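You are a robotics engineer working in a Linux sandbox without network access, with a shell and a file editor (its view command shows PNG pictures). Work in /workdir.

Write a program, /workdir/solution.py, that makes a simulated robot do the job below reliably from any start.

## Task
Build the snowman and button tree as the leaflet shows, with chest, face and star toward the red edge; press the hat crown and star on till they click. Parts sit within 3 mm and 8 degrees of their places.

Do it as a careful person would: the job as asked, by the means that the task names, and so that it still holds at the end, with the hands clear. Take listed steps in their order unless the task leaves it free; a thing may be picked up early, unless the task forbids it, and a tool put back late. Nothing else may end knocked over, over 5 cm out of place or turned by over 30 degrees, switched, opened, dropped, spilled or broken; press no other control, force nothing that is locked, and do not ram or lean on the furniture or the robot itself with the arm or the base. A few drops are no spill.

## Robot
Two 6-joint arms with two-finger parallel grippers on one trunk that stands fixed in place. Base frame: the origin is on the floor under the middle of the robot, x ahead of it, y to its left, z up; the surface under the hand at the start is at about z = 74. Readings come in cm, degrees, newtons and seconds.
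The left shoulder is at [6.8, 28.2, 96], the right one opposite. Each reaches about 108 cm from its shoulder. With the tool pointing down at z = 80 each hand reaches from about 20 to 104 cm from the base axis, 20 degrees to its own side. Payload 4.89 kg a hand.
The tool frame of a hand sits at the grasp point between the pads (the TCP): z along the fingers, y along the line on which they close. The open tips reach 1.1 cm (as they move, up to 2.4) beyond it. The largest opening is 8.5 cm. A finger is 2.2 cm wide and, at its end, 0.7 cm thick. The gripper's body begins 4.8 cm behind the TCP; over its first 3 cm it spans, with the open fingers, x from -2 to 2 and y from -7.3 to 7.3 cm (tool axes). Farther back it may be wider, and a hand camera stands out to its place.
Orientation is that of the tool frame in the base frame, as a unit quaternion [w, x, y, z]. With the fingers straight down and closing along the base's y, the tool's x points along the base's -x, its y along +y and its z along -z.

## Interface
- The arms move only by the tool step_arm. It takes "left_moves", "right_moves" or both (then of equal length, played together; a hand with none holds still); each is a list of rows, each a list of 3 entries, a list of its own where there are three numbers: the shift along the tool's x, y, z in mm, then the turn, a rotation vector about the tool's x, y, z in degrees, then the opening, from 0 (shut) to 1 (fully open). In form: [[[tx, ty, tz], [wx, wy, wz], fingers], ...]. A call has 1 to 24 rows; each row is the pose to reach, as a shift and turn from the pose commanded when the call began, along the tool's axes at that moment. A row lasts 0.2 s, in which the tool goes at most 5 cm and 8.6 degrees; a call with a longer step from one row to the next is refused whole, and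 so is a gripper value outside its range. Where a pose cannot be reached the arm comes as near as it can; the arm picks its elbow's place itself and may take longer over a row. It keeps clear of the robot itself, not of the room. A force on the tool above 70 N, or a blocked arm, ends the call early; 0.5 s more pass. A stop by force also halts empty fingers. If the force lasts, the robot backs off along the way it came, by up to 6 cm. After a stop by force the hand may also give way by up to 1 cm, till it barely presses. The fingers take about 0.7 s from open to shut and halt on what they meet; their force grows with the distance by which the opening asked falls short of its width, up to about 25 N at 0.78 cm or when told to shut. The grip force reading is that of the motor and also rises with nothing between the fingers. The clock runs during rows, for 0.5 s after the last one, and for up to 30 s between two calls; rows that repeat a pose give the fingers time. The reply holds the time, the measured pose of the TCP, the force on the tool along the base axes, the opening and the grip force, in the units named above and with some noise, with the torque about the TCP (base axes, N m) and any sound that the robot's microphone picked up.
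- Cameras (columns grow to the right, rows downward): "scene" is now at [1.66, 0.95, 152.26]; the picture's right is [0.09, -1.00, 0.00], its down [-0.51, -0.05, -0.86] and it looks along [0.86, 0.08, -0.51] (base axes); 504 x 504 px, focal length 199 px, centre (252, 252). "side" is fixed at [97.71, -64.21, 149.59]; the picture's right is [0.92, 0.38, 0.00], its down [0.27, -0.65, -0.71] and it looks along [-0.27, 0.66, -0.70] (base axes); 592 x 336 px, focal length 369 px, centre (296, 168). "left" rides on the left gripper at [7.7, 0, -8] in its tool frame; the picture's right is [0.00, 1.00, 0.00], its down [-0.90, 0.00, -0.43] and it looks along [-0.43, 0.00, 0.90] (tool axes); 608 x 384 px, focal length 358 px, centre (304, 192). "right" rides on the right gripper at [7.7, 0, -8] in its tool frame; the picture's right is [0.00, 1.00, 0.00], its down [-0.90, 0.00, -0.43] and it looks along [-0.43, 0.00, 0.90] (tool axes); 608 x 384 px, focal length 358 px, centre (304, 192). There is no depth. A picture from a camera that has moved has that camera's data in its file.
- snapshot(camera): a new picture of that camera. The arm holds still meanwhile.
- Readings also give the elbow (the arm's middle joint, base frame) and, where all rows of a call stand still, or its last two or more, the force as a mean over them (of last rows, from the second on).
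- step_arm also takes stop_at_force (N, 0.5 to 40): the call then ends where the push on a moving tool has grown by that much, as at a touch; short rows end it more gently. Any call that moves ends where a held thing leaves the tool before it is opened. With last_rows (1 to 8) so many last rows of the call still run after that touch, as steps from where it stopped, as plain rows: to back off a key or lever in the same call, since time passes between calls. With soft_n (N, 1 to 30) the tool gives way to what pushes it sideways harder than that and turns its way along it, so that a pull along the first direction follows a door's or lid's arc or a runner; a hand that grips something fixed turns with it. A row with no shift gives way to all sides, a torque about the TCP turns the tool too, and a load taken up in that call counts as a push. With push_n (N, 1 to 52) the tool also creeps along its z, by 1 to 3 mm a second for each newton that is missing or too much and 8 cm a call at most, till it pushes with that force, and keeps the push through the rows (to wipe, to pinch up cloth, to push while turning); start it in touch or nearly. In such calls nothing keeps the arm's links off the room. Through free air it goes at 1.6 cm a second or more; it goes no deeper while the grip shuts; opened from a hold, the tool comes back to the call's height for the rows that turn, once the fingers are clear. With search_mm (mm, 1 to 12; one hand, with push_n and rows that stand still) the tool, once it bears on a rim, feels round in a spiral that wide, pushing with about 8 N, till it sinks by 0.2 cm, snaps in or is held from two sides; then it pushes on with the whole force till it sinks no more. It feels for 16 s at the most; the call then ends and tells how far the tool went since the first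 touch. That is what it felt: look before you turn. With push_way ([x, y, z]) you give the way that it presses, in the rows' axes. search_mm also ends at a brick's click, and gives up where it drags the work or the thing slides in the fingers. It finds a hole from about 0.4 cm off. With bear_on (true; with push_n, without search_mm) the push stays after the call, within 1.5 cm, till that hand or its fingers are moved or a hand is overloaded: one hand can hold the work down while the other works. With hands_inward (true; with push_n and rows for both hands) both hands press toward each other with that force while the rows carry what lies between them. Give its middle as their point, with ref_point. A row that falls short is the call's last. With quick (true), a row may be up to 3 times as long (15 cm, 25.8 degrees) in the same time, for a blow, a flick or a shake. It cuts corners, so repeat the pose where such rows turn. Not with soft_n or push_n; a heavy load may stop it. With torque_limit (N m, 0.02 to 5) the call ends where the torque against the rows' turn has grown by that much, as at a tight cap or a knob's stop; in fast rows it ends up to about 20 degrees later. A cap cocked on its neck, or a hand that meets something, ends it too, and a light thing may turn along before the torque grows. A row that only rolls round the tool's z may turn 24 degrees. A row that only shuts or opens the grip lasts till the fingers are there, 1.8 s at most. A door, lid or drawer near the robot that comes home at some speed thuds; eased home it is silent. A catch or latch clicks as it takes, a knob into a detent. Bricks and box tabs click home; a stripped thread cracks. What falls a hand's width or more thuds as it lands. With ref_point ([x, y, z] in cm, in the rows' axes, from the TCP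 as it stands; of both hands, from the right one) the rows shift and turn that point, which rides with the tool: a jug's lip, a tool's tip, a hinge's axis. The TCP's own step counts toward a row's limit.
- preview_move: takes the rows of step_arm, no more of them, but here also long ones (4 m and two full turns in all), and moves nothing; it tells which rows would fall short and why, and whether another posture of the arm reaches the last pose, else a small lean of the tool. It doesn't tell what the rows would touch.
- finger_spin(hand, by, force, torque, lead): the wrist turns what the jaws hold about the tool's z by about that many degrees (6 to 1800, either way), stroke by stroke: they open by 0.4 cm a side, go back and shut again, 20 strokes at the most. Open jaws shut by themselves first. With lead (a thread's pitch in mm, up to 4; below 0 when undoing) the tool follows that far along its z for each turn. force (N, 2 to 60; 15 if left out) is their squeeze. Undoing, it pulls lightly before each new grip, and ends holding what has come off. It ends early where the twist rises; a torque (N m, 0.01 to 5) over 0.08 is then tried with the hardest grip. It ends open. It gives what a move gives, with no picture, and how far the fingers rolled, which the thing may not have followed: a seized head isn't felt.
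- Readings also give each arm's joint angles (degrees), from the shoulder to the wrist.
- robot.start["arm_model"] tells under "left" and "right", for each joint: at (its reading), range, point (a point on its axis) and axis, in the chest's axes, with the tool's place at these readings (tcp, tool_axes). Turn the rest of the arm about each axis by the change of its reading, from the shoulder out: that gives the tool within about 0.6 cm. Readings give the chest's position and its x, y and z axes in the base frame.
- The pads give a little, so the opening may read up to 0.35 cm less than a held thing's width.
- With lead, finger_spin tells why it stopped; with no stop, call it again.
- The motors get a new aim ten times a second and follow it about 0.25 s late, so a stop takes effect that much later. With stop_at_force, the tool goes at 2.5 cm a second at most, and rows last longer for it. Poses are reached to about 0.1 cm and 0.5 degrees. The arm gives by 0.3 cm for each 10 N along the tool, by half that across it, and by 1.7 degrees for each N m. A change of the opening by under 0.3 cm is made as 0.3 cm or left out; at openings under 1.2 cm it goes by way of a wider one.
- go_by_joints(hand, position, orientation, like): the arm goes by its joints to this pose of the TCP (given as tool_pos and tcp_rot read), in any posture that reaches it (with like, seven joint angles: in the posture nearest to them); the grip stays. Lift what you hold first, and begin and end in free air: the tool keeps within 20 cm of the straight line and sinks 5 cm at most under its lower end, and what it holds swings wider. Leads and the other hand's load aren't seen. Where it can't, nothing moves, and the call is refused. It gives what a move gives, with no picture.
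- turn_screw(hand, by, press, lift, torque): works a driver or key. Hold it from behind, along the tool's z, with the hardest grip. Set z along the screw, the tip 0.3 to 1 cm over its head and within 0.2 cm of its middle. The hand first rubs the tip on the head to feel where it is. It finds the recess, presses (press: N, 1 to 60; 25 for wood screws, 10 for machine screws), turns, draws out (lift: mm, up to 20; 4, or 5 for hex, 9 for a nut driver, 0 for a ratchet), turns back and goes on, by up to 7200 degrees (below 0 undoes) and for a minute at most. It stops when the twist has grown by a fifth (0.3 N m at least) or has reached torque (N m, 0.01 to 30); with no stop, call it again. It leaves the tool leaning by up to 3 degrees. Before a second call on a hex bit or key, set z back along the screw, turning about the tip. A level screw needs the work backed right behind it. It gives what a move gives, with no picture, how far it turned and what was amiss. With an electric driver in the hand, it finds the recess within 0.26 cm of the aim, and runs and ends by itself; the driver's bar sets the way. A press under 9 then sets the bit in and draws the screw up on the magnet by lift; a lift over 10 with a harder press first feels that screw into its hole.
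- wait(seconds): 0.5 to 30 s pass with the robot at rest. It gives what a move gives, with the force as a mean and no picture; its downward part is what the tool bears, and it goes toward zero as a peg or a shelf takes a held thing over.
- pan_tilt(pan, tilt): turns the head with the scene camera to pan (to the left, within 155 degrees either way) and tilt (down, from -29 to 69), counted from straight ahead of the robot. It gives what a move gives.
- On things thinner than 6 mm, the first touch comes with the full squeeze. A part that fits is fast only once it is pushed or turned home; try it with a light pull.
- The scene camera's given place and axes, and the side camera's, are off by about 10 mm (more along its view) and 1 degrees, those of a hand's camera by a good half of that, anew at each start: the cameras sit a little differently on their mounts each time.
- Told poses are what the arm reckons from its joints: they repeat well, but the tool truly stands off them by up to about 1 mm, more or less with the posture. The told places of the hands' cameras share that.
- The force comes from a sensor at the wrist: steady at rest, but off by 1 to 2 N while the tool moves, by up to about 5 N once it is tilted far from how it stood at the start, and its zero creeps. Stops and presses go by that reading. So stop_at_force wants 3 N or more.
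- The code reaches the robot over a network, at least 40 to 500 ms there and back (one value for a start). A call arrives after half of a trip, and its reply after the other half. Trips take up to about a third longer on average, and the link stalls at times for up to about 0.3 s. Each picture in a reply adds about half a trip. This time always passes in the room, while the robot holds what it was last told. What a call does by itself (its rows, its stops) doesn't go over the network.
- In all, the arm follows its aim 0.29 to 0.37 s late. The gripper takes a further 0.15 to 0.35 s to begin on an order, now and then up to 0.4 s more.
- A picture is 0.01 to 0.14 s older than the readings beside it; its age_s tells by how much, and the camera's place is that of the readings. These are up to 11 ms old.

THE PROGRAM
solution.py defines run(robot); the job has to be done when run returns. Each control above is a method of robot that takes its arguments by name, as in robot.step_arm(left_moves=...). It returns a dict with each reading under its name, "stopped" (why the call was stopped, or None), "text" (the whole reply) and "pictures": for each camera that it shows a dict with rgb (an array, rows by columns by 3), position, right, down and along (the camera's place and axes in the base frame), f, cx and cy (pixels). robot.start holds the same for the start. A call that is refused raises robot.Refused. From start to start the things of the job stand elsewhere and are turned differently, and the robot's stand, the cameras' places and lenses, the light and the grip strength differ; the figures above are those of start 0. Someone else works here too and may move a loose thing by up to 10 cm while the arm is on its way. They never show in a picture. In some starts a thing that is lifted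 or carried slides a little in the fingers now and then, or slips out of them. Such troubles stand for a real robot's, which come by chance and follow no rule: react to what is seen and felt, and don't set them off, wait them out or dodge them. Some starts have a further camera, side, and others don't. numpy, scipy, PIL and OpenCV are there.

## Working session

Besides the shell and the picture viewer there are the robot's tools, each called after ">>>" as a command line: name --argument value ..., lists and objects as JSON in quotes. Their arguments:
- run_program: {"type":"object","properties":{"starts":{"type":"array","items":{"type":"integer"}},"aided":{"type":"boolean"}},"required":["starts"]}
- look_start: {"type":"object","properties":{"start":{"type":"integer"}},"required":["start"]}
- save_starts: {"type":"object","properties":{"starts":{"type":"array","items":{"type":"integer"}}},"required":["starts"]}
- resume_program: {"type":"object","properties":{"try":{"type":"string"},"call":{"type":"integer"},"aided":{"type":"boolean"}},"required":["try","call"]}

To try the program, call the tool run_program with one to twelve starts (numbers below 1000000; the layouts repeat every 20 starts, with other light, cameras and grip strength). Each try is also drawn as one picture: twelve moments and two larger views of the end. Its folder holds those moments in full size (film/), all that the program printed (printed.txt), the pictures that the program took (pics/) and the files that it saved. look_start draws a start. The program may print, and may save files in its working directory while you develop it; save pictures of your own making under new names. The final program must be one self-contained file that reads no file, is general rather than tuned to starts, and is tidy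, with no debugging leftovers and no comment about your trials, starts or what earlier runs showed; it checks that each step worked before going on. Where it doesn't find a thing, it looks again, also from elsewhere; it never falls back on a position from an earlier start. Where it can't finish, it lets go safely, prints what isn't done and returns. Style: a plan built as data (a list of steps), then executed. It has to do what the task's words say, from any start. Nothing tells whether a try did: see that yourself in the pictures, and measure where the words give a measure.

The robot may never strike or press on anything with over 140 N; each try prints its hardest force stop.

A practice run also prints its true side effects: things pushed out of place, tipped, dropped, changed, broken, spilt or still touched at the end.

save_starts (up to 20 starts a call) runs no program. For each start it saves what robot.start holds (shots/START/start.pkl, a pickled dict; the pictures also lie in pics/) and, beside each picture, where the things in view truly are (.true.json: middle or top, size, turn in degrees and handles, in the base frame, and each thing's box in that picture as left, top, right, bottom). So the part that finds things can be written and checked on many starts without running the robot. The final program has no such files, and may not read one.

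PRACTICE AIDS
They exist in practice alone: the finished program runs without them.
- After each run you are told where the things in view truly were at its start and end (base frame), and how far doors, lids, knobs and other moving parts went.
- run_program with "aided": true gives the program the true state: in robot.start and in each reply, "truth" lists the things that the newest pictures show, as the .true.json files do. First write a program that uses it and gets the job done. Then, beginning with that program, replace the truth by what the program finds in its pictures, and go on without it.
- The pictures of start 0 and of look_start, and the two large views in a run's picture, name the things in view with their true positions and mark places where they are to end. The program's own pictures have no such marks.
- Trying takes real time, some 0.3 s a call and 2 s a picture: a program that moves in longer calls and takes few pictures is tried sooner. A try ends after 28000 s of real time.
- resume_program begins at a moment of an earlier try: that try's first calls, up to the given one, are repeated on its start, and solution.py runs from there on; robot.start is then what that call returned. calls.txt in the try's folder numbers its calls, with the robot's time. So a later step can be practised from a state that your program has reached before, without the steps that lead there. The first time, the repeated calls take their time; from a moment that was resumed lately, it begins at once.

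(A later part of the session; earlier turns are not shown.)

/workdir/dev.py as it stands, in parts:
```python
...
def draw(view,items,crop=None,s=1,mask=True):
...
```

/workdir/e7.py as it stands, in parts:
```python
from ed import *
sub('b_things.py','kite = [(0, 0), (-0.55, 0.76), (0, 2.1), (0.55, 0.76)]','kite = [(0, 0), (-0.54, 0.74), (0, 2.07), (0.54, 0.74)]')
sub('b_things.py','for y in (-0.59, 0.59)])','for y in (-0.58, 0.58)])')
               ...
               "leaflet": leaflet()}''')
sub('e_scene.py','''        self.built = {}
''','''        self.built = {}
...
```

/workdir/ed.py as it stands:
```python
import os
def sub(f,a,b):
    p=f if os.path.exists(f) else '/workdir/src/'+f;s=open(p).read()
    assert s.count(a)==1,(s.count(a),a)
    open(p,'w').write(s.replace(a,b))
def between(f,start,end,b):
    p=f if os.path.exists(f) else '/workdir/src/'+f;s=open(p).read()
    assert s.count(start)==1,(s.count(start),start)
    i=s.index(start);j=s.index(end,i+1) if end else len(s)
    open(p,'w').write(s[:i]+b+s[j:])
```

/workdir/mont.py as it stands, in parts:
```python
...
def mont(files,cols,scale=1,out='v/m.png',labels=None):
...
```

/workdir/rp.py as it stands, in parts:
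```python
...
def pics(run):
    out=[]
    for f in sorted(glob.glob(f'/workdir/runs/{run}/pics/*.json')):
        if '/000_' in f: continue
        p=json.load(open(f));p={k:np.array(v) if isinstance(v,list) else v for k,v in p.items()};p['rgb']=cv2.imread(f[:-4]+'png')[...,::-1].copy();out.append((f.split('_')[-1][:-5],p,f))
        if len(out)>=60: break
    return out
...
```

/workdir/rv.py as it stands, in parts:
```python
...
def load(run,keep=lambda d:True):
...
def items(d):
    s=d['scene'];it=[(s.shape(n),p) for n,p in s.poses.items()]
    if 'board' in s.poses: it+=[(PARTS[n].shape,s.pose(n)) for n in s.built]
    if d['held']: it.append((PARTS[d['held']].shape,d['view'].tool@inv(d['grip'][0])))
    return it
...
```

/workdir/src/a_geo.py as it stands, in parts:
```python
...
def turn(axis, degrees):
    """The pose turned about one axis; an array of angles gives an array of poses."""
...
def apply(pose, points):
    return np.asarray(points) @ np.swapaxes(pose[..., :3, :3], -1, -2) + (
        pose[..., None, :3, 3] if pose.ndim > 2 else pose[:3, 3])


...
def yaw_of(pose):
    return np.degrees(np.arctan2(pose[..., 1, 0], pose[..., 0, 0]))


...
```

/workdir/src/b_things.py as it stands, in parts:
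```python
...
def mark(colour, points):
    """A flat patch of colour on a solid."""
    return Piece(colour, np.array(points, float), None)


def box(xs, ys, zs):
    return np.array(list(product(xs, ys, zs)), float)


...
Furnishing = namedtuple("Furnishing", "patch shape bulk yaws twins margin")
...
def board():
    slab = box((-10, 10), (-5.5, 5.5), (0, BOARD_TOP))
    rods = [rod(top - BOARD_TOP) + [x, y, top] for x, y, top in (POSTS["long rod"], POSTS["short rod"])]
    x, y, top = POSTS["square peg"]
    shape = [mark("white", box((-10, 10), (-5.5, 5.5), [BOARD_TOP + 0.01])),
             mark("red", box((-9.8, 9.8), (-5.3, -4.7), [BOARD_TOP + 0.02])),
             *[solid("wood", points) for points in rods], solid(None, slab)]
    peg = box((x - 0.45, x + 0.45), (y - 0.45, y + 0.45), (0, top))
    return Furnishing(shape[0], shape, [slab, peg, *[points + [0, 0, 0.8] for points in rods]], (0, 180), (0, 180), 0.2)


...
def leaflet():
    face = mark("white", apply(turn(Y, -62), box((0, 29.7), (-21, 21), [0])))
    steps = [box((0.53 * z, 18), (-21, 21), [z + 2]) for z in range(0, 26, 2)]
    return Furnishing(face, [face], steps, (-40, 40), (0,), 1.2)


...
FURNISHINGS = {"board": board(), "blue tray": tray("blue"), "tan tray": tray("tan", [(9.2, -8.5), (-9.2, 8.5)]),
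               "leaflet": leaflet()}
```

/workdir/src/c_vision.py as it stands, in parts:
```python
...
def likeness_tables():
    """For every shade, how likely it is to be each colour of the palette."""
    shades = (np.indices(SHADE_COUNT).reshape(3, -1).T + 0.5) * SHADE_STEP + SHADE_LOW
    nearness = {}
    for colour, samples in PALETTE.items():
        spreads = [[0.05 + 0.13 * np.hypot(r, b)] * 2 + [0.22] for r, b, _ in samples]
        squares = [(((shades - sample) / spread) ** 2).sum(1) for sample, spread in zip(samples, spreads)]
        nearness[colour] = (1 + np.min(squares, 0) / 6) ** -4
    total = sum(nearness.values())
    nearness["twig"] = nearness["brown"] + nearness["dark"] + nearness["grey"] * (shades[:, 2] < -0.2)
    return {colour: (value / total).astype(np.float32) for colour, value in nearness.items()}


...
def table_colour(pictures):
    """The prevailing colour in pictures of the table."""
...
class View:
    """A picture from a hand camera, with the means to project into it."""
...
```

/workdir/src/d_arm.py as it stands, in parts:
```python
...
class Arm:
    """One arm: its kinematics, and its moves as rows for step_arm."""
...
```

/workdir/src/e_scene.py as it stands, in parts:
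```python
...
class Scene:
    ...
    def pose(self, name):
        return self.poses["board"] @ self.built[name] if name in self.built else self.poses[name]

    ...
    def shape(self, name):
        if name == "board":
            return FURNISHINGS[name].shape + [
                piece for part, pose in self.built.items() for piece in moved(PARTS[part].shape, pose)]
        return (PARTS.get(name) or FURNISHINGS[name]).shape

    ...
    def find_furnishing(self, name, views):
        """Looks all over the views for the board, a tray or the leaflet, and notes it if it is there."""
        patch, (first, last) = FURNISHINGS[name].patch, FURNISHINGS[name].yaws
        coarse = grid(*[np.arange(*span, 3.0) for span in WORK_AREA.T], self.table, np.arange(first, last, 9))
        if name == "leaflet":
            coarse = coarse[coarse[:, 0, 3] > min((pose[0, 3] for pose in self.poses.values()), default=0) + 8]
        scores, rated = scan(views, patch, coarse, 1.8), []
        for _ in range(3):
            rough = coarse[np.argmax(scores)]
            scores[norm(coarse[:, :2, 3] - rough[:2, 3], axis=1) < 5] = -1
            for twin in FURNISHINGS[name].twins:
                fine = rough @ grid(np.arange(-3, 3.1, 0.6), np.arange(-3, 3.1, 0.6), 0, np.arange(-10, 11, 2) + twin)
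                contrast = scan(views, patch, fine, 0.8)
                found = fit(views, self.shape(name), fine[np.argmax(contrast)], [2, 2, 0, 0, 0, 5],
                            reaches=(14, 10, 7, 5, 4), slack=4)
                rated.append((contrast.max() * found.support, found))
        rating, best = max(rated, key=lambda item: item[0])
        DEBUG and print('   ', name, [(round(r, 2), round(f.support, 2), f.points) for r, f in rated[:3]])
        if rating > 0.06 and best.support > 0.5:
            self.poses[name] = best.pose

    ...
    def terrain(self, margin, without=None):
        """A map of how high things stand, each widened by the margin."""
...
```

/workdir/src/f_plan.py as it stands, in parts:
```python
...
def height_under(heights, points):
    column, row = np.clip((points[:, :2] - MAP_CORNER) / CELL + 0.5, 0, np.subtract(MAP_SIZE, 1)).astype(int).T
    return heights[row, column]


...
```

View /workdir/v/a.png

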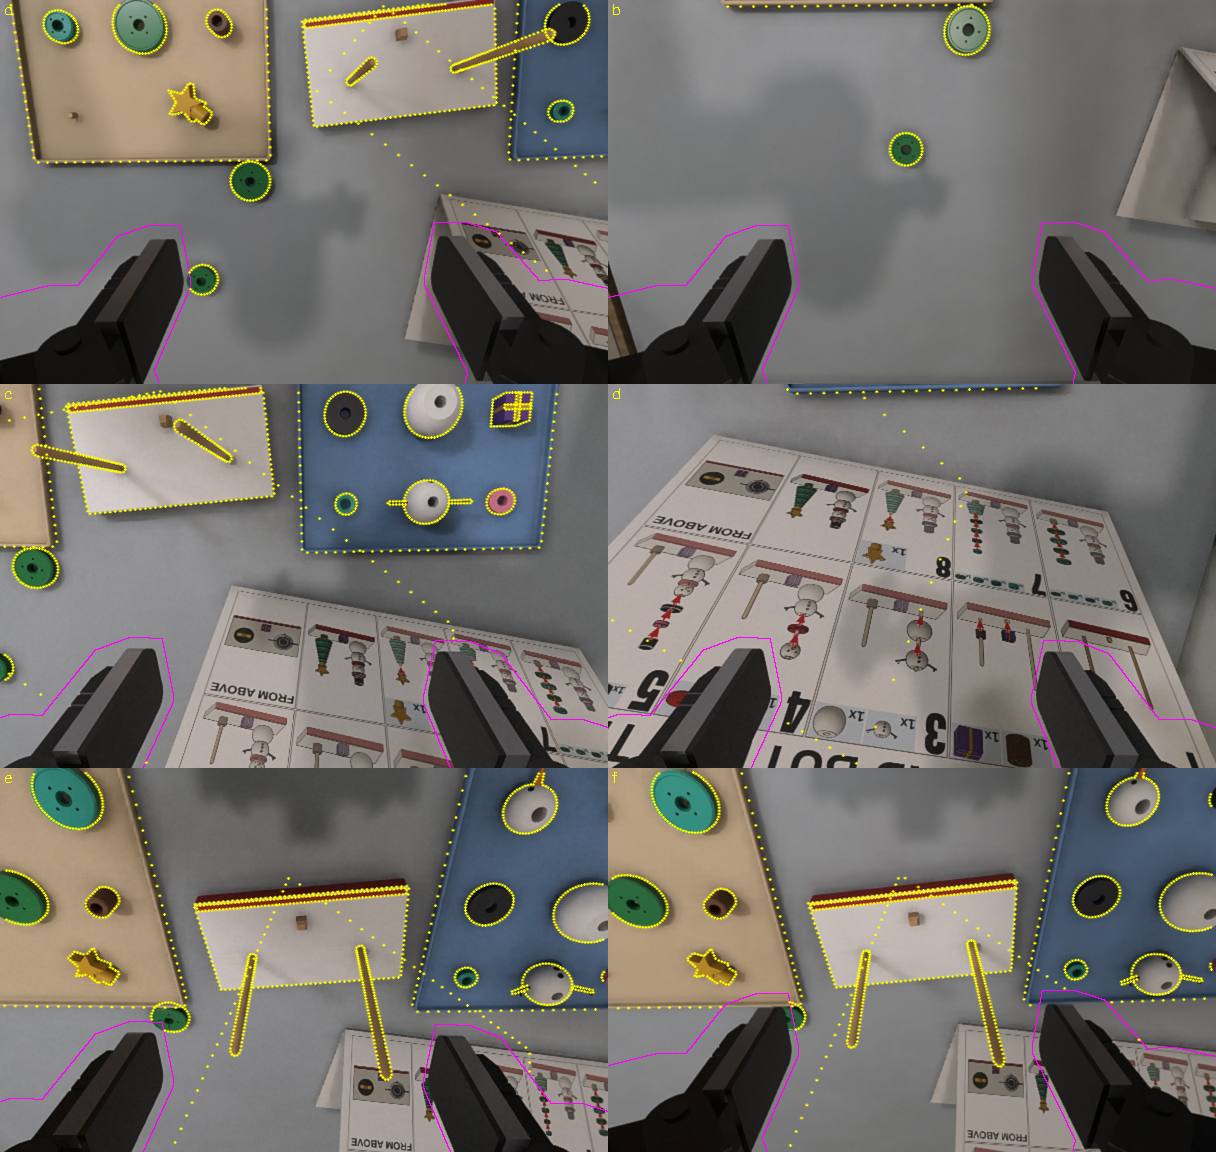

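```bash
cd /workdir && cat > t41.py <<'E'
from rv import *
D={}
for f in sorted(glob.glob('runs/0[12][513]_*/views.pkl')):
    run=f[5:17]
    if run[:3] in('011','013'): continue
    L=pickle.load(open(f,'rb'))
    s=L[min(18,len(L)-1)]['poses']
    D[run]=dict(pics=[(d['side'],d['pic'],d['gap']) for d in L[:10]],poses={k:s[k] for k in FURNISHINGS if k in s})
P=__import__('rp').pics('023_start501')
D['023_start501']=dict(pics=[(q,{**{k:v for k,v in p.items() if k!='rgb'},'png':cv2.imencode('.png',p['rgb'])[1]},8.5) for q,p,f in P[:10]],poses=dict(D['015_start301']['poses']))
pickle.dump(D,open('v/setups.pkl','wb'))
for run,d in sorted(D.items(),key=lambda r:int(r[0][-2:])%20):
    s=d['poses'];l=s.get('leaflet')
    print(int(run[-2:])%20,run[-3:],None if l is None else (l[:2,3].round().tolist(),round(yaw_of(l)),'tray',s['blue tray'][:2,3].round().tolist()),end=' | ')
E
timeout 300 python t41.py
```

```text
0 400 ([98.0, 35.0], -2, 'tray', [75.0, 30.0]) | 0 500 ([98.0, 35.0], -2, 'tray', [75.0, 30.0]) | 1 301 ([73.0, 28.0], -24, 'tray', [54.0, 25.0]) | 1 501 ([73.0, 28.0], -24, 'tray', [54.0, 25.0]) | 2 302 ([91.0, 23.0], -3, 'tray', [70.0, 24.0]) | 2 502 ([94.0, 22.0], -14, 'tray', [70.0, 24.0]) | 3 303 ([98.0, 27.0], -12, 'tray', [74.0, 31.0]) | 3 503 ([98.0, 27.0], -11, 'tray', [74.0, 31.0]) | 4 304 ([72.0, 29.0], 1, 'tray', [55.0, 23.0]) | 4 504 ([72.0, 29.0], 1, 'tray', [55.0, 23.0]) | 5 305 ([85.0, 36.0], -7, 'tray', [64.0, 32.0]) | 5 505 ([85.0, 36.0], -7, 'tray', [64.0, 32.0]) | 6 406 ([83.0, 29.0], 9, 'tray', [60.0, 30.0]) | 7 307 ([82.0, 29.0], 9, 'tray', [60.0, 30.0]) | 7 507 ([82.0, 29.0], 9, 'tray', [59.0, 30.0]) | 8 408 ([78.0, 23.0], 5, 'tray', [54.0, 23.0]) | 9 409 ([87.0, 30.0], -10, 'tray', [65.0, 28.0]) | 10 310 ([95.0, 38.0], -10, 'tray', [73.0, 31.0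]) | 10 410 ([95.0, 38.0], -11, 'tray', [73.0, 32.0]) | 10 510 ([95.0, 38.0], -10, 'tray', [73.0, 31.0]) | 11 411 ([92.0, 23.0], 9, 'tray', [69.0, 30.0]) | 11 511 ([95.0, 34.0], -10, 'tray', [69.0, 30.0]) | 12 412 ([71.0, 34.0], 0, 'tray', [54.0, 25.0]) | 13 313 ([93.0, 33.0], 3, 'tray', [69.0, 34.0]) | 13 413 ([93.0, 33.0], 3, 'tray', [69.0, 35.0]) | 13 513 ([93.0, 33.0], 3, 'tray', [69.0, 35.0]) | 14 414 ([76.0, 20.0], 8, 'tray', [56.0, 24.0]) | 15 315 ([99.0, 26.0], -10, 'tray', [75.0, 26.0]) | 16 316 ([76.0, 34.0], 0, 'tray', [54.0, 35.0]) | 16 416 ([77.0, 34.0], 0, 'tray', [54.0, 35.0]) | 17 417 ([87.0, 25.0], 2, 'tray', [65.0, 31.0]) | 17 517 ([87.0, 25.0], 1, 'tray', [65.0, 31.0]) | 18 318 ([87.0, 24.0], -10, 'tray', [65.0, 26.0]) | 18 418 ([87.0, 24.0], -10, 'tray', [65.0, 26.0]) | 18 518 ([87.0, 24.0], -10, 'tray', [65.0, 26.0]) | 19 319 ([93.0, 19.0], 1, 'tray', [69.0, 25.0]) | 
```

```bash
cd /workdir && cat > t42.py <<'E'
from rv import *
D=pickle.load(open('v/setups.pkl','rb'))
def views(run):
    arms={s:Arm(fr,s) for s in('left','right')};P=[(q,{**p,'rgb':cv2.imdecode(p['png'],1)}) for q,p,g in D[run]['pics']]
    for s,a in arms.items(): a.table_colour=table_colour([p['rgb'] for q,p in P if q==s])
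    return [View(p,arms[q]) for q,p in P]
def printed(v):
    g=np.log(v.rgb.mean(2)+.08)
    lines=cv2.morphologyEx(g,cv2.MORPH_BLACKHAT,np.ones((5,5),np.uint8))
    return lines
if __name__=='__main__':
  ims=[]
  for run,k in(('023_start501',6),('021_start411',6),('015_start302',7),('021_start400',6),('023_start504',5)):
    v=views(run)[k];l=np.log(cv2.GaussianBlur(v.rgb,(0,0),2)+.08)
    ims+=[draw(v,[]),cv2.applyColorMap(np.clip((l[...,0]-l[...,2])*1000+100,0,255).astype(np.uint8),cv2.COLORMAP_TURBO),cv2.cvtColor(np.clip(printed(v)*2000,0,255).astype(np.uint8),cv2.COLOR_GRAY2BGR)]
  mont(ims,3,.75,'v/a.png',['']*len(ims))
E
timeout 300 python t42.py
```

```text
(no output)
```

View /workdir/v/a.png

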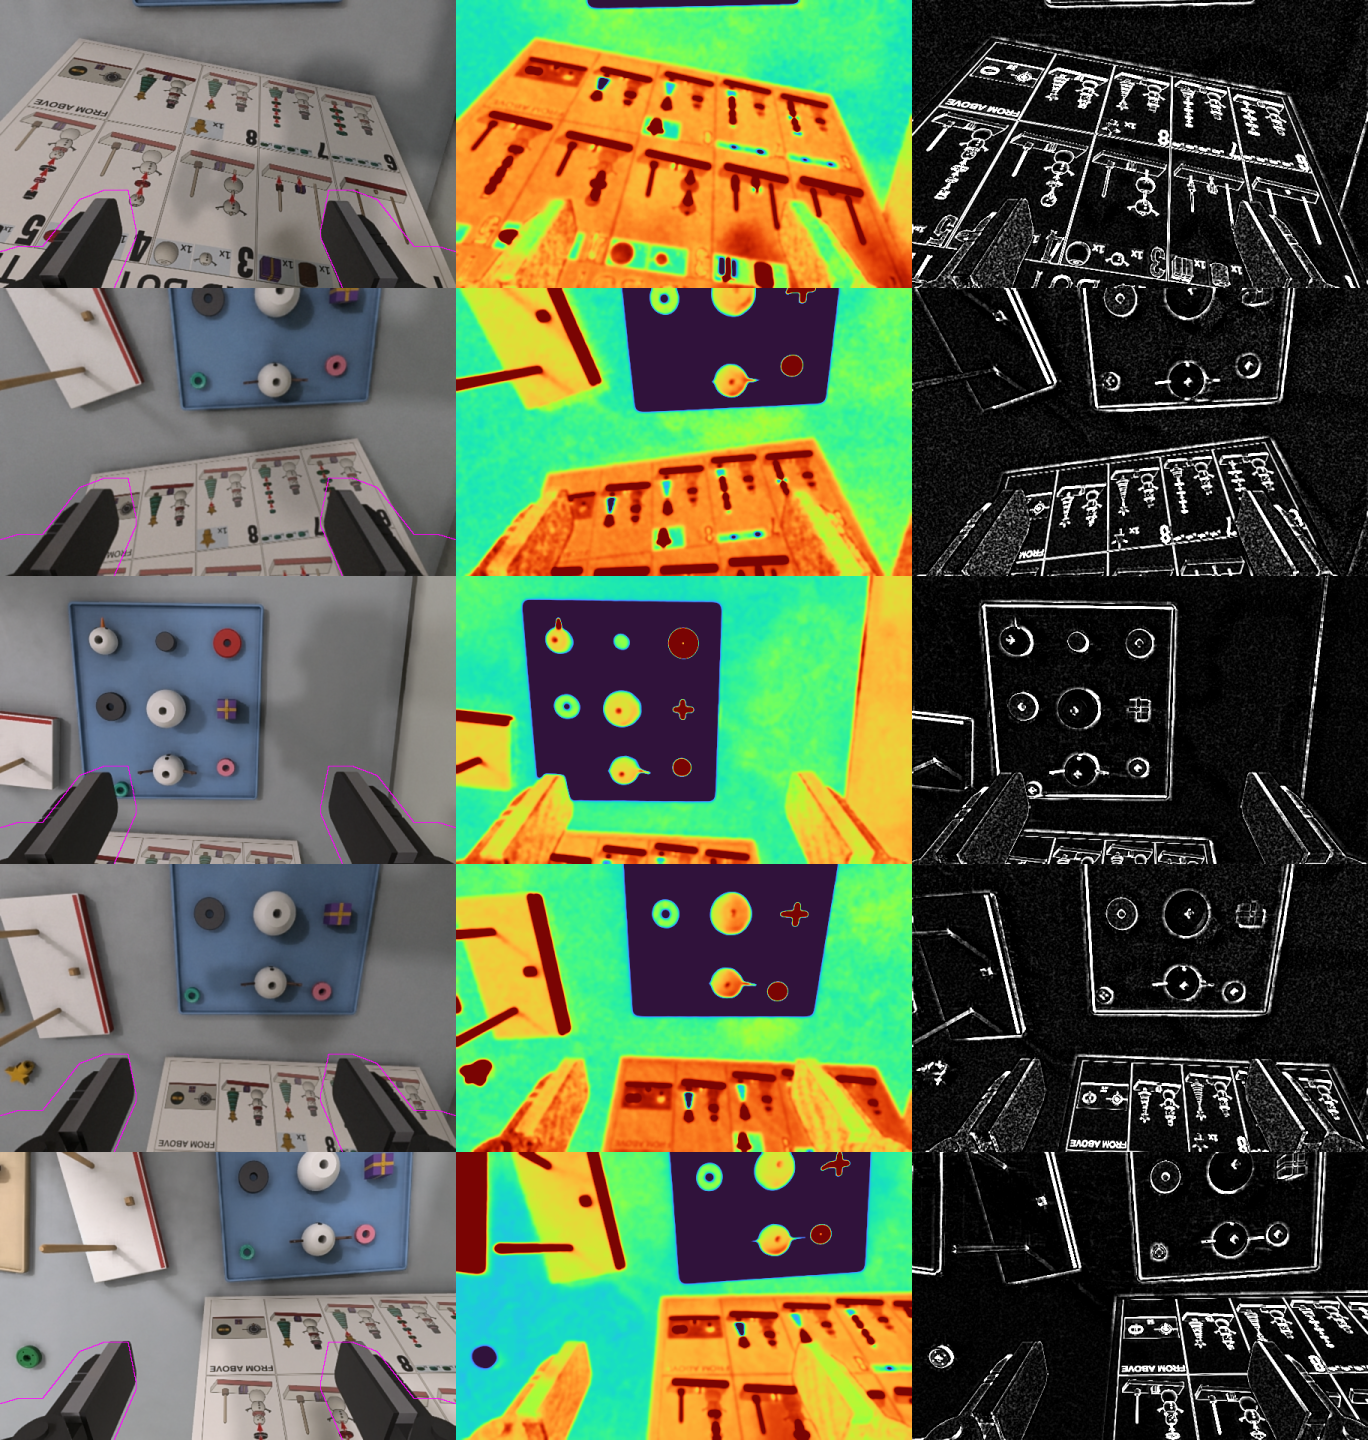

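```bash
cd /workdir && python - <<'E'
from ed import *
sub('c_vision.py','''    return {colour: (value / total).astype(np.float32) for colour, value in nearness.items()}
''','''    # Paper and the board are warmer than the table, however they are lit.
    warmth = shades[:, 0] - shades[:, 1]
    nearness["paper"] = total * np.interp(warmth, (0.025, 0.065, 0.16, 0.22), (0, 1, 1, 0)) * (abs(shades[:, 0]) < 0.15)
    return {colour: (value / total).astype(np.float32) for colour, value in nearness.items()}
''')
sub('b_things.py','face = mark("white", apply(turn(Y, -62)','face = mark("paper", apply(turn(Y, -62)')
sub('b_things.py','return Furnishing(shape[0], shape, [slab','return Furnishing(shape[0]._replace(colour="paper"), shape, [slab')
sub('e_scene.py','''            coarse = coarse[coarse[:, 0, 3] > min((pose[0, 3] for pose in self.poses.values()), default=0) + 8]
''','''            foot = apply(coarse, box((1, 9, 17), np.arange(-18, 19, 6), [0]))
            clear = height_under(self.terrain(0), foot.reshape(-1, 3)).reshape(len(coarse), -1) % WALL <= self.table
            coarse = coarse[clear.all(1)]
''')
E
grep -n "300" src/e_scene.py; grep -n -A3 "def height_under" src/f_plan.py
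```

```text
187:        heights[int((self.left_bound - MAP_CORNER[1]) / CELL):] = 300
22:def height_under(heights, points):
23-    column, row = np.clip((points[:, :2] - MAP_CORNER) / CELL + 0.5, 0, np.subtract(MAP_SIZE, 1)).astype(int).T
24-    return heights[row, column]
25-
```

```bash
cd /workdir && ls && wc -l src/*.py dbg.py && cat mk.sh && cat src/e_scene.py
```

```text
c0.npy
cal0.py
cal1.py
dbg.py
dev.py
e1.py
e2.py
e3.py
e4.py
e5.py
e6.py
e7.py
e8.py
ed.py
ex.py
ih.py
lg.py
lib0.py
m1.py
m2.py
m3.py
m4.py
m5.py
m6.py
mk.sh
mkexp.py
mont.py
off.py
pics
rp.py
runs
rv.py
shots
solution.py
src
st.py
start0
t10.py
t11.py
t12.py
t13.py
t14.py
t15.py
t16.py
t17.py
t18.py
t19.py
t2.py
t20.py
t21.py
t22.py
t23.py
t24.py
t25.py
t26.py
t27.py
t28.py
t29.py
t3.py
t30.py
t31.py
t32.py
t33.py
t34.py
t35.py
t36.py
t37.py
t38.py
t39.py
t4.py
t40.py
t41.py
t42.py
t5.py
t6.py
t7.py
t8.py
t9.py
t_cal.py
t_ik.py
v
x1.py
x_drag.py
x_pinch.py
x_prev.py
   77 src/a_geo.py
  209 src/b_things.py
  278 src/c_vision.py
  120 src/d_arm.py
  188 src/e_scene.py
  196 src/f_plan.py
  526 src/g_job.py
   31 dbg.py
 1625 total
cd /workdir; cat src/*.py dbg.py > solution.py; python -c "import ast;ast.parse(open('solution.py').read())"

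# ---------------------------------------------------------------- the scene

WORK_AREA = np.array([[30.0, -60.0], [120.0, 60.0]])
# A wall stands to the left: the arm keeps within this bound at first, then within so far of the blue tray's middle.
LEFT_BOUND, TRAY_TO_BOUND = 53.0, 29.5
CELL, MAP_CORNER, MAP_SIZE = 0.2, np.array([0.0, -90.0]), (750, 900)


def grid(xs, ys, z, yaws):
    x, y, yaw = np.array(list(product(xs, ys, yaws))).T
    return shift(x, y, z) @ turn(Z, yaw)


def moved(shape, pose, colour=None):
    """The solids of a shape in another frame; without a colour they only hide things."""
    planes = inv(pose)
    return [Piece(colour, apply(pose, piece.points), piece.faces @ planes) for piece in shape if piece.faces is not None]


def middle_of(name, pose):
    return apply(pose, (0, 0, PARTS[name].height / 2))


def sureness(found):
    return found.support * found.points / (found.points + 4)


class Scene:
    """Where things are believed to be, and how they are found in views."""

    def __init__(self, table):
        self.table = table
        self.left_bound = LEFT_BOUND
        self.poses = {}
        self.built = {}
        self.missed = {name: [] for name in PARTS}

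    def pose(self, name):
        return self.poses["board"] @ self.built[name] if name in self.built else self.poses[name]

    def parts(self):
        return [name for name in PARTS if name in self.built and "board" in self.poses or name in self.poses]

    def ground(self, point):
        """The height of what a loose part rests on there."""
        tops = [self.pose(name)[2, 3] + PARTS[name].height for name in self.built
                if norm(self.pose(name)[:2, 3] - point[:2]) < 1.2]
        if tops:
            return max(tops)
        for name, rise in (("board", BOARD_TOP), ("blue tray", TRAY_FLOOR), ("tan tray", TRAY_FLOOR)):
            if name in self.poses:
                if np.all(abs(apply(inv(self.poses[name]), point)[:2]) < FURNISHINGS[name].bulk[0].max(0)[:2]):
                    return self.table + rise
        return self.table

    def forget(self, name):
        """Notes that a loose part is not where it was believed to be."""
        self.missed[name].append(middle_of(name, self.poses.pop(name)))

    def shape(self, name):
        if name == "board":
            return FURNISHINGS[name].shape + [
                piece for part, pose in self.built.items() for piece in moved(PARTS[part].shape, pose)]
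        return (PARTS.get(name) or FURNISHINGS[name]).shape

    def unexplained(self, view, sought):
        """The pixels that show neither the fingers, the leaflet nor a known part other than those sought."""
        covered = np.zeros(view.free.shape, np.uint8)
        for name in self.parts() + ["leaflet"] * ("leaflet" in self.poses):
            if name not in sought:
                for piece in self.shape(name):
                    fill(covered, view.project(apply(self.pose(name), piece.points)), 1)
        return view.free & (covered == 0)

    def find_furnishing(self, name, views):
        """Looks all over the views for the board, a tray or the leaflet, and notes it if it is there."""
        patch, (first, last) = FURNISHINGS[name].patch, FURNISHINGS[name].yaws
        coarse = grid(*[np.arange(*span, 3.0) for span in WORK_AREA.T], self.table, np.arange(first, last, 9))
        if name == "leaflet":
            foot = apply(coarse, box((1, 9, 17), np.arange(-18, 19, 6), [0]))
            clear = height_under(self.terrain(0), foot.reshape(-1, 3)).reshape(len(coarse), -1) % WALL <= self.table
            coarse = coarse[clear.all(1)]
        scores, rated = scan(views, patch, coarse, 1.8), []
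        for _ in range(3):
            rough = coarse[np.argmax(scores)]
            scores[norm(coarse[:, :2, 3] - rough[:2, 3], axis=1) < 5] = -1
            for twin in FURNISHINGS[name].twins:
                fine = rough @ grid(np.arange(-3, 3.1, 0.6), np.arange(-3, 3.1, 0.6), 0, np.arange(-10, 11, 2) + twin)
                contrast = scan(views, patch, fine, 0.8)
                found = fit(views, self.shape(name), fine[np.argmax(contrast)], [2, 2, 0, 0, 0, 5],
                            reaches=(14, 10, 7, 5, 4), slack=4)
                rated.append((contrast.max() * found.support, found))
        rating, best = max(rated, key=lambda item: item[0])
        DEBUG and print('   ', name, [(round(r, 2), round(f.support, 2), f.points) for r, f in rated[:3]])
        if rating > 0.06 and best.support > 0.5:
            self.poses[name] = best.pose

    def resting_poses(self, name, point):
        part = PARTS[name]
        spot = shift(point[0], point[1], self.ground(point))
        poses = []
        for rest in part.rests:
            yaws = range(0, max(part.period, 1), 5) if rest is UPRIGHT else ALL_ROUND
            poses += [spot @ turn(Z, yaw) @ rest for yaw in yaws]
        return poses

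    def settle(self, name, views, pose):
        """Fits a loose part that rests on the ground."""
        part = PARTS[name]
        rocks = 2 if tilt_of(pose) > 20 else 0
        play = [1, 1, 0.03, rocks, rocks, 8 if part.period or rocks else 0]
        slack = max(0.1 * views[0].scale_at(pose[:3, 3]), 1.3)
        for reaches in ((7, 5), (4, 3)):
            lowest = min(apply(pose, piece.points)[:, 2].min() for piece in part.shape)
            pose = shift(z=self.ground(middle_of(name, pose)) - lowest) @ pose
            found = fit(views, part.shape, pose, play, shift(*middle_of(name, pose)), reaches, slack)
            pose = found.pose
        return found

    def face_front(self, name, views, pose):
        return pose @ turn(Z, 180) if name == "chest" and not shows_front(views, PARTS[name].shape, pose) else pose

    def sight(self, name, view, point, radius, free):
        """The part as one view shows it near a point: how sure that is, and its pose."""
        score, pose = match(view, PARTS[name].shape, self.resting_poses(name, point), radius, free)
        if score < 0.12:
            return 0.0, pose
        found = self.settle(name, [view], pose)
        return sureness(found) * min(1, 0.6 + score), found.pose

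    def find_parts(self, names, views):
        """Looks all over the views for these parts and notes them; for a missing part a faint sighting will do."""
        sightings = []
        for view in views:
            free = self.unexplained(view, names)
            for name in names:
                core = PARTS[name].shape[0]
                for point in blobs(view, core.colour, max(np.ptp(core.points[:, 0]) / 2, 1.3), free, self.table + 1.3, 5):
                    if np.all((point[:2] > WORK_AREA[0]) & (point[:2] < WORK_AREA[1])):
                        sure, pose = self.sight(name, view, point, 1.5, free)
                        sightings.append((name, sure, pose, middle_of(name, pose), view))
        rated = []
        for name, sure, pose, centre, _ in sightings:
            alike = [(other, view) for its, other, _, at, view in sightings if its == name and norm(at - centre) < 0.8]
            rated.append((sure + 0.3 * sum(max(other - 0.6, 0) for other, _ in alike), name, sure, pose, centre))
        found = {}
        for rating, name, sure, pose, centre in sorted(rated, key=lambda item: -item[0]):
            if name in found or any(norm(centre - other) < 1.8 for other in found.values()):
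                continue
            if sure > 0.62 or sure > 0.35 and name not in self.poses and self.unclaimed(name, centre):
                found[name] = centre
                self.poses[name] = self.face_front(name, views, pose)
        for name in set(names) & set(self.poses) - set(found):
            if any(norm(middle_of(name, self.poses[name]) - centre) < 1.8 for centre in found.values()):
                del self.poses[name]
        return found

    def unclaimed(self, name, point):
        """Whether no known part lies at the point, and this one has not been missed there."""
        taken = [middle_of(other, self.pose(other)) for other in self.parts()] + self.missed[name]
        return all(norm(point - other) > 2.5 for other in taken)

    def track(self, name, views):
        """Follows a furnishing that has hardly moved. Tells whether it is there; None if out of sight."""
        if name not in self.poses:
            return False
        found = fit(views, self.shape(name), self.poses[name], [1, 1, 0, 0, 0, 3], reaches=(10, 6, 4, 3, 2), slack=2)
        DEBUG and print('   track', name, round(found.support, 2), found.points, six_of(inv(self.poses[name]) @ found.pose)[[0, 1, 5]].round(2))
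        if found.points < 60:
            return None
        if found.support > 0.65:
            self.poses[name] = found.pose
        return found.support > 0.65

    def terrain(self, margin, without=None):
        """A map of how high things stand, each widened by the margin."""
        blocks = [(apply(pose, block), FURNISHINGS[name].margin + margin)
                  for name, pose in self.poses.items() if name in FURNISHINGS for block in FURNISHINGS[name].bulk]
        blocks += [(apply(self.pose(name), piece.points), 0.2 + margin)
                   for name in self.parts() if name != without for piece in PARTS[name].shape]
        heights = np.full(MAP_SIZE[::-1], self.table, np.float32)
        for points, wider in sorted(blocks, key=lambda block: block[0][:, 2].max()):
            corners = cv2.convexHull(((points[:, :2] - MAP_CORNER) / CELL).round().astype(np.int32))
            cv2.fillConvexPoly(heights, corners, float(points[:, 2].max()))
            cv2.polylines(heights, [corners], True, float(points[:, 2].max()), int(2 * wider / CELL + 0.5))
        heights[int((self.left_bound - MAP_CORNER[1]) / CELL):] = 300
        return heights
```

```bash
cd /workdir && cat dbg.py && cat src/a_geo.py && cat src/b_things.py
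```

```text
import pickle, time
class _Debug:
    t=0
    def __init__(s): s.log=[]
    def snap(s,tag,view,b):
        s.log.append(dict(tag=tag,pic=s.pic,side=view.arm.side,gap=view.gap,mount=view.arm.mount.copy(),gains=view.arm.table_colour,poses={k:v.copy() for k,v in b.scene.poses.items()},built=dict(b.scene.built),table=b.scene.table,held=b.held,grip=b.grip and tuple(b.grip),t=s.t,call=s.calls))
DEBUG=_Debug()
class _Robot:
    def __init__(s,r): s._r=r;s.start=r.start;s.Refused=r.Refused;DEBUG.calls=0
    def __getattr__(s,n):
        def f(**k):
            rep=getattr(s._r,n)(**k);DEBUG.calls+=1
            if 't' in rep: DEBUG.t=rep['t']
            if n=='snapshot':
                p=dict(rep['pictures'][k['camera']]);p['png']=cv2.imencode('.png',p.pop('rgb'))[1];DEBUG.pic=p
            for l in rep['text'].splitlines():
                if l.startswith('heard'): print('   ',l,'t',DEBUG.t,'call',DEBUG.calls)
            return rep
        return f
_run=run
def run(robot):
    import sys,builtins
    f=open('dbg.txt','w');op=builtins.print
    def pr(*a,**k):
        op(*[str(x).replace('np.float64','').replace('array','') for x in a],file=f,flush=True)
        if not str(a[0]).startswith(' ') and (len(a)==1 or not isinstance(a[1],float)): op(*a,f'(t {DEBUG.t} call {DEBUG.calls})')
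    globals()['print']=pr
    np.set_printoptions(precision=2,suppress=True,linewidth=200)
    try: _run(_Robot(robot))
    finally: pickle.dump(DEBUG.log,open('views.pkl','wb'))
"""Builds the snowman and the button tree on the snow board.

Lengths are in cm, angles in degrees, poses are 4 x 4 matrices in the base frame.
"""
import re
from collections import namedtuple
from functools import lru_cache
from itertools import product

import cv2
import numpy as np
from scipy.ndimage import gaussian_filter1d
from scipy.spatial import ConvexHull
from scipy.spatial.transform import Rotation

# ---------------------------------------------------------------- geometry

X, Y, Z = 0, 1, 2


def turn(axis, degrees):
    """The pose turned about one axis; an array of angles gives an array of poses."""
    angle = np.radians(degrees)
    pose = np.zeros(np.shape(angle) + (4, 4))
    j, k = (axis + 1) % 3, (axis + 2) % 3
    pose[..., axis, axis] = pose[..., 3, 3] = 1
    pose[..., j, j] = pose[..., k, k] = np.cos(angle)
    pose[..., k, j], pose[..., j, k] = np.sin(angle), -np.sin(angle)
    return pose


def shift(x=0.0, y=0.0, z=0.0):
    pose = turn(Z, np.zeros(np.broadcast(x, y, z).shape))
    pose[..., 0, 3], pose[..., 1, 3], pose[..., 2, 3] = x, y, z
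    return pose


def nudge(six):
    """The pose given by a shift and a rotation vector."""
    pose = shift(*six[:3])
    pose[:3, :3] = Rotation.from_rotvec(six[3:], degrees=True).as_matrix()
    return pose


def six_of(pose):
    return np.r_[pose[:3, 3], Rotation.from_matrix(pose[:3, :3]).as_rotvec(degrees=True)]


def apply(pose, points):
    return np.asarray(points) @ np.swapaxes(pose[..., :3, :3], -1, -2) + (
        pose[..., None, :3, 3] if pose.ndim > 2 else pose[:3, 3])


def wrap(angle, period=360):
    return (angle + period / 2) % period - period / 2


def yaw_of(pose):
    return np.degrees(np.arctan2(pose[..., 1, 0], pose[..., 0, 0]))


def tilt_of(pose):
    return np.degrees(np.arccos(np.clip(pose[..., 2, 2], -1, 1)))


def apart(a, b):
    """The distance and the angle between two poses."""
    six = six_of(inv(a) @ b)
    return norm(six[:3]), norm(six[3:])


def facing(heading, lean):
    """The tool pointing down, its body leaning toward the heading and its camera on top."""
    return turn(Z, heading) @ turn(Y, 180 + np.asarray(lean))


inv, norm = np.linalg.inv, np.linalg.norm

# ---------------------------------------------------------------- the things of the job

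# A convex piece of one colour. A hollow one is a hole with that colour round it.
Piece = namedtuple("Piece", "colour points faces hollow", defaults=[False])


def solid(colour, points):
    hull = ConvexHull(points)
    return Piece(colour, hull.points[hull.vertices], np.unique(hull.equations.round(4), axis=0))


def mark(colour, points):
    """A flat patch of colour on a solid."""
    return Piece(colour, np.array(points, float), None)


def box(xs, ys, zs):
    return np.array(list(product(xs, ys, zs)), float)


def lathe(profile, count=32):
    """A round body about z from its (radius, height) profile."""
    angles = np.arange(count) * 2 * np.pi / count
    return np.array([(r * np.cos(a), r * np.sin(a), z) for r, z in profile for a in angles])


def disc(width, height, rounding):
    foot = [(width / 2 - rounding * inward, rounding * up) for inward, up in ((1, 0), (0.3, 0.3), (0, 1))]
    return lathe(foot + [(r, height - z) for r, z in foot])


def ball(width, height):
    return lathe([(np.sqrt(width ** 2 / 4 - z ** 2), z + height / 2) for z in np.linspace(-height / 2, height / 2, 11)])


def stick(start, end, start_radius, end_radius):
    along = np.subtract(end, start)
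    pose = shift(*start)
    pose[:3, :3] = Rotation.align_vectors([along], [[0, 0, 1]])[0].as_matrix()
    return apply(pose, lathe([(start_radius, 0), (end_radius, norm(along))], 10))


def finger_reach(gap):
    """How far the finger tips reach beyond the tool's origin at this opening."""
    return 2.4 - 5.715 * (1 - np.sqrt(1 - (gap / 11.43 - 0.109) ** 2))


def finger_blocks(gap):
    """Convex blocks round both fingers, in the tool frame."""
    tip, inner = finger_reach(gap), gap / 2
    pad = np.r_[box((-1.1, 1.1), (inner, inner + 0.75), [tip]),
                box((-1.1, 1.1), (inner, inner + 1.45), (tip - 0.6, tip - 3.75))]
    link = np.r_[box((-1.4, 1.4), (inner + 0.5, inner + 1.9), [tip - 3.2]),
                 box((-1.9, 1.9), (inner + 0.5, inner + 3.2), [tip - 4.6]),
                 box((-1.9, 1.9), (0.6, max(inner + 3.2, 6.0)), [-7.5])]
    return [block * [1, side, 1] for block in (pad, link) for side in (1, -1)]


def hand_blocks(gap):
    """Convex blocks round the whole gripper with its camera, in the tool frame."""
    camera = [(x, y, z) for x, z in ((6.4, -9.4), (8.6, -8.3), (10, -10.4), (7.6, -11.7)) for y in (-2.1, 2.1)]
    return finger_blocks(gap) + [
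        box((-2.2, 2.2), (-3.8, 3.8), (-4.8, -10.3)), lathe([(3.9, -10.3), (4.2, -20)], 12), np.array(camera),
        box((3, 7.6), (-1.5, 1.5), (-11.2, -12.8)), box((-5.7, -2.8), (-2.5, 2.5), (-8.3, -12.1))]


def skin(blocks, spacing):
    """Points spread over the faces of convex blocks."""
    points = [np.vstack(blocks)]
    for block in blocks:
        for corners in block[ConvexHull(block).simplices]:
            count = int(norm(corners - np.roll(corners, 1, 0), axis=1).max() / spacing) + 1
            shares = np.array([(i, j, count - i - j) for i in range(count + 1) for j in range(count + 1 - i)])
            points.append(shares @ corners / count)
    points = np.vstack(points)
    _, kept = np.unique((points / spacing * 1.3).round(), axis=0, return_index=True)
    return np.vstack([*blocks, points[kept]])


@lru_cache(maxsize=None)
def hand_points(gap):
    return skin(hand_blocks(gap), 0.6)


# A grip is a tool pose in the part's frame, the part's width between the pads, a cost, how much
# higher it may be taken, and whether it is firm enough to fit the part with.
Grip = namedtuple("Grip", "tool width cost leeway firm", defaults=[True])
Post = namedtuple("Post", "x y top")
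# period: the turn after which a part looks the same. rests: the ways in which it can lie, upright first.
# details: further outlines that show while it is held.
Part = namedtuple("Part", "shape height period rests grips details", defaults=[[]])
Furnishing = namedtuple("Furnishing", "patch shape bulk yaws twins margin")

UPRIGHT = np.eye(4)
LEANS = {33: 0.0, 42: 0.4, 22: 0.8, 52: 1.5}
ALL_ROUND = range(0, 360, 10)


def grips_on(width, low, headings=ALL_ROUND, leans=LEANS, rest=UPRIGHT, centre=(0, 0, 0), cost=0.0, leeway=0.7):
    """Grips with level jaws on a resting part, the pads' lowest corner this low over the ground.

    The tool leans, so that a rod coming up through the part passes in front of the palm.
    """
    x, y, _ = apply(rest, centre)
    return [Grip(inv(rest) @ shift(x, y, low) @ turn(Z, heading) @ shift(0.15 * np.sign(lean)) @ facing(0, lean)
                 @ shift(1.1 * np.sign(lean), 0, -finger_reach(width)), width, cost + extra, leeway)
            for heading in headings for lean, extra in leans.items()]


def ring(colour, width, height, rounding=0.15, low=0.15):
    grips = grips_on(width, low, leeway=0.5 * height - low)
    return Part([solid(colour, disc(width, height, rounding))], height, 0, [UPRIGHT], grips)


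def snowy(width, height, period, trimmings, grips):
    hole = Piece("white", lathe([(0.57, height + 0.01)]), None, hollow=True)
    return Part([solid("white", ball(width, height)), *trimmings], height, period, [UPRIGHT], grips, [hole])


def chest():
    arms = [solid("twig", stick((2 * side, 0, 2.17), (4.25 * side, 0, 3.12), 0.17, 0.17)) for side in (1, -1)]
    grips = [grip for slant in (0, 12, -12, 24, -24)
             for grip in grips_on(4.5, 1.0, (slant, slant + 180), cost=abs(slant) / 60)]
    return snowy(4.55, 3.7, 360, arms, grips)


def head():
    nose = solid("orange", stick((0, -1.6, 1.45), (0, -3.25, 1.45), 0.31, 0.06))
    grips = [grip for slant in (0, 12, -12, 24, -24, 36, -36)
             for grip in grips_on(3.6, 0.6, (slant + 90, slant - 90), cost=abs(slant) / 90)]
    return snowy(3.63, 3.0, 360, [nose], grips)


def gift():
    ribbons = [mark("yellow", box((-x, x), (-y, y), [2.42])) for x, y in ((0.22, 1.3), (1.3, 0.22))]
    return Part([solid("purple", box((-1.315, 1.315), (-1.315, 1.315), (0, 2.4))), *ribbons], 2.4, 90, [UPRIGHT],
                grips_on(2.6, 0.5, range(0, 360, 90)))


def star():
    kite = [(0, 0), (-0.54, 0.74), (0, 2.1), (0.54, 0.74)]
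    point = np.array([(x, y, z) for x, z in kite for y in (-0.58, 0.58)])
    shape = [solid("yellow", apply(shift(z=2.86) @ turn(Y, 72 * k), point)) for k in range(5)]
    lying = shift(0, 2.6, 0.95) @ turn(X, 95)
    steep = {45: 0.2, 38: 0.4, 55: 0.4, -45: 0.6, -38: 0.6, 0: 2}
    flat = {0: 0, 22: 0, 35: 0}
    by_points = grips_on(4.0, 0.15, (90, -90), steep, lying, (0, 0, 3.51), leeway=0.3)
    by_ends = grips_on(4.96, 0.15, (0, 180), flat, lying, (0, 0, 2.48), cost=2)
    by_stem = grips_on(1.8, 0.15, (90, -90), {0: 0}, lying, (0, 0, -0.1), cost=3)
    askew = [grip for side in (1, -1)
             for grip in grips_on(4.5, 0.15, (40 * side, 40 * side + 180), flat, lying, (0.55 * side, 0, 1.75), cost=4)]
    loose = [grip._replace(tool=turn(Z, face) @ grip.tool, firm=False)
             for grip in by_points + by_ends + by_stem + askew for face in (0, 180)]
    return Part(shape + [solid("yellow", disc(1.7, 2.05, 0.12))], 4.96, 180, [UPRIGHT, lying],
                grips_on(1.2, 2.35, (0, 180)) + loose)


PARTS = {
    "trunk": ring("brown", 2.22, 2.2, low=0.3), "gift": gift(), "snowball": snowy(5.45, 4.4, 0, [], grips_on(5.4, 1.3)),
    "chest": chest(), "scarf": ring("red", 4.03, 1.0, 0.25), "head": head(), "hat brim": ring("dark", 4.24, 0.9),
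    "hat band": ring("pink", 2.74, 0.9), "hat crown": ring("dark", 2.6, 2.0, low=0.3), "star": star(),
    **{f"{size} {colour} button": ring(colour, width, 1.1, 0.25)
       for colour, widths in (("green", (5.45, 4.54, 3.63, 2.72)), ("teal", (4.97, 4.07, 3.16, 2.26)))
       for size, width in zip(("widest", "large", "medium", "small"), widths)},
}

# In the board's frame the red edge lies toward -y, and so does the front of every part.
BOARD_TOP, TRAY_FLOOR, TRAY_RIM = 2.0, 0.5, 1.25
POSTS = {"long rod": Post(-5.6, 1.2, 17.2), "short rod": Post(5.6, 1.2, 14.4), "square peg": Post(0, -2.8, 3.3)}


def rod(length):
    """A rod with its tapered tip at the origin."""
    return lathe([(0.4, -length), (0.4, -0.35), (0.21, 0)], 16)


ROD_TIP = [solid("wood", rod(1.6)), solid(None, lathe([(0.9, -1.3), (0.9, -1.2)], 8))]


def board():
    slab = box((-10, 10), (-5.5, 5.5), (0, BOARD_TOP))
    rods = [rod(top - BOARD_TOP) + [x, y, top] for x, y, top in (POSTS["long rod"], POSTS["short rod"])]
    x, y, top = POSTS["square peg"]
    shape = [mark("white", box((-10, 10), (-5.5, 5.5), [BOARD_TOP + 0.01])),
             mark("red", box((-9.8, 9.8), (-5.3, -4.7), [BOARD_TOP + 0.02])),
             *[solid("wood", points) for points in rods], solid(None, slab)]
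    peg = box((x - 0.45, x + 0.45), (y - 0.45, y + 0.45), (0, top))
    return Furnishing(shape[0]._replace(colour="paper"), shape, [slab, peg, *[points + [0, 0, 0.8] for points in rods]], (0, 180), (0, 180), 0.2)


def tray(colour, pegs=()):
    xs, ys = (-14.45, 14.45), (-13.35, 13.35)
    rims = [box((x, x - 0.4 * np.sign(x)), ys, [TRAY_RIM]) for x in xs]
    rims += [box(xs, (y, y - 0.4 * np.sign(y)), [TRAY_RIM]) for y in ys]
    bulk = [box(xs, ys, [TRAY_FLOOR]), *rims, *[lathe([(0.4, TRAY_FLOOR + 1)], 8) + [x, y, 0] for x, y in pegs]]
    return Furnishing(mark(colour, box(xs, ys, [TRAY_RIM])), [solid(colour, box(xs, ys, (0, TRAY_RIM)))],
                      bulk, (0, 90), (0, 90), 0.15)


def leaflet():
    face = mark("paper", apply(turn(Y, -62), box((0, 29.7), (-21, 21), [0])))
    steps = [box((0.53 * z, 18), (-21, 21), [z + 2]) for z in range(0, 26, 2)]
    return Furnishing(face, [face], steps, (-40, 40), (0,), 1.2)


# The tan tray has a peg for the star; it is allowed for in both corners in which it can be.
FURNISHINGS = {"board": board(), "blue tray": tray("blue"), "tan tray": tray("tan", [(9.2, -8.5), (-9.2, 8.5)]),
               "leaflet": leaflet()}
```

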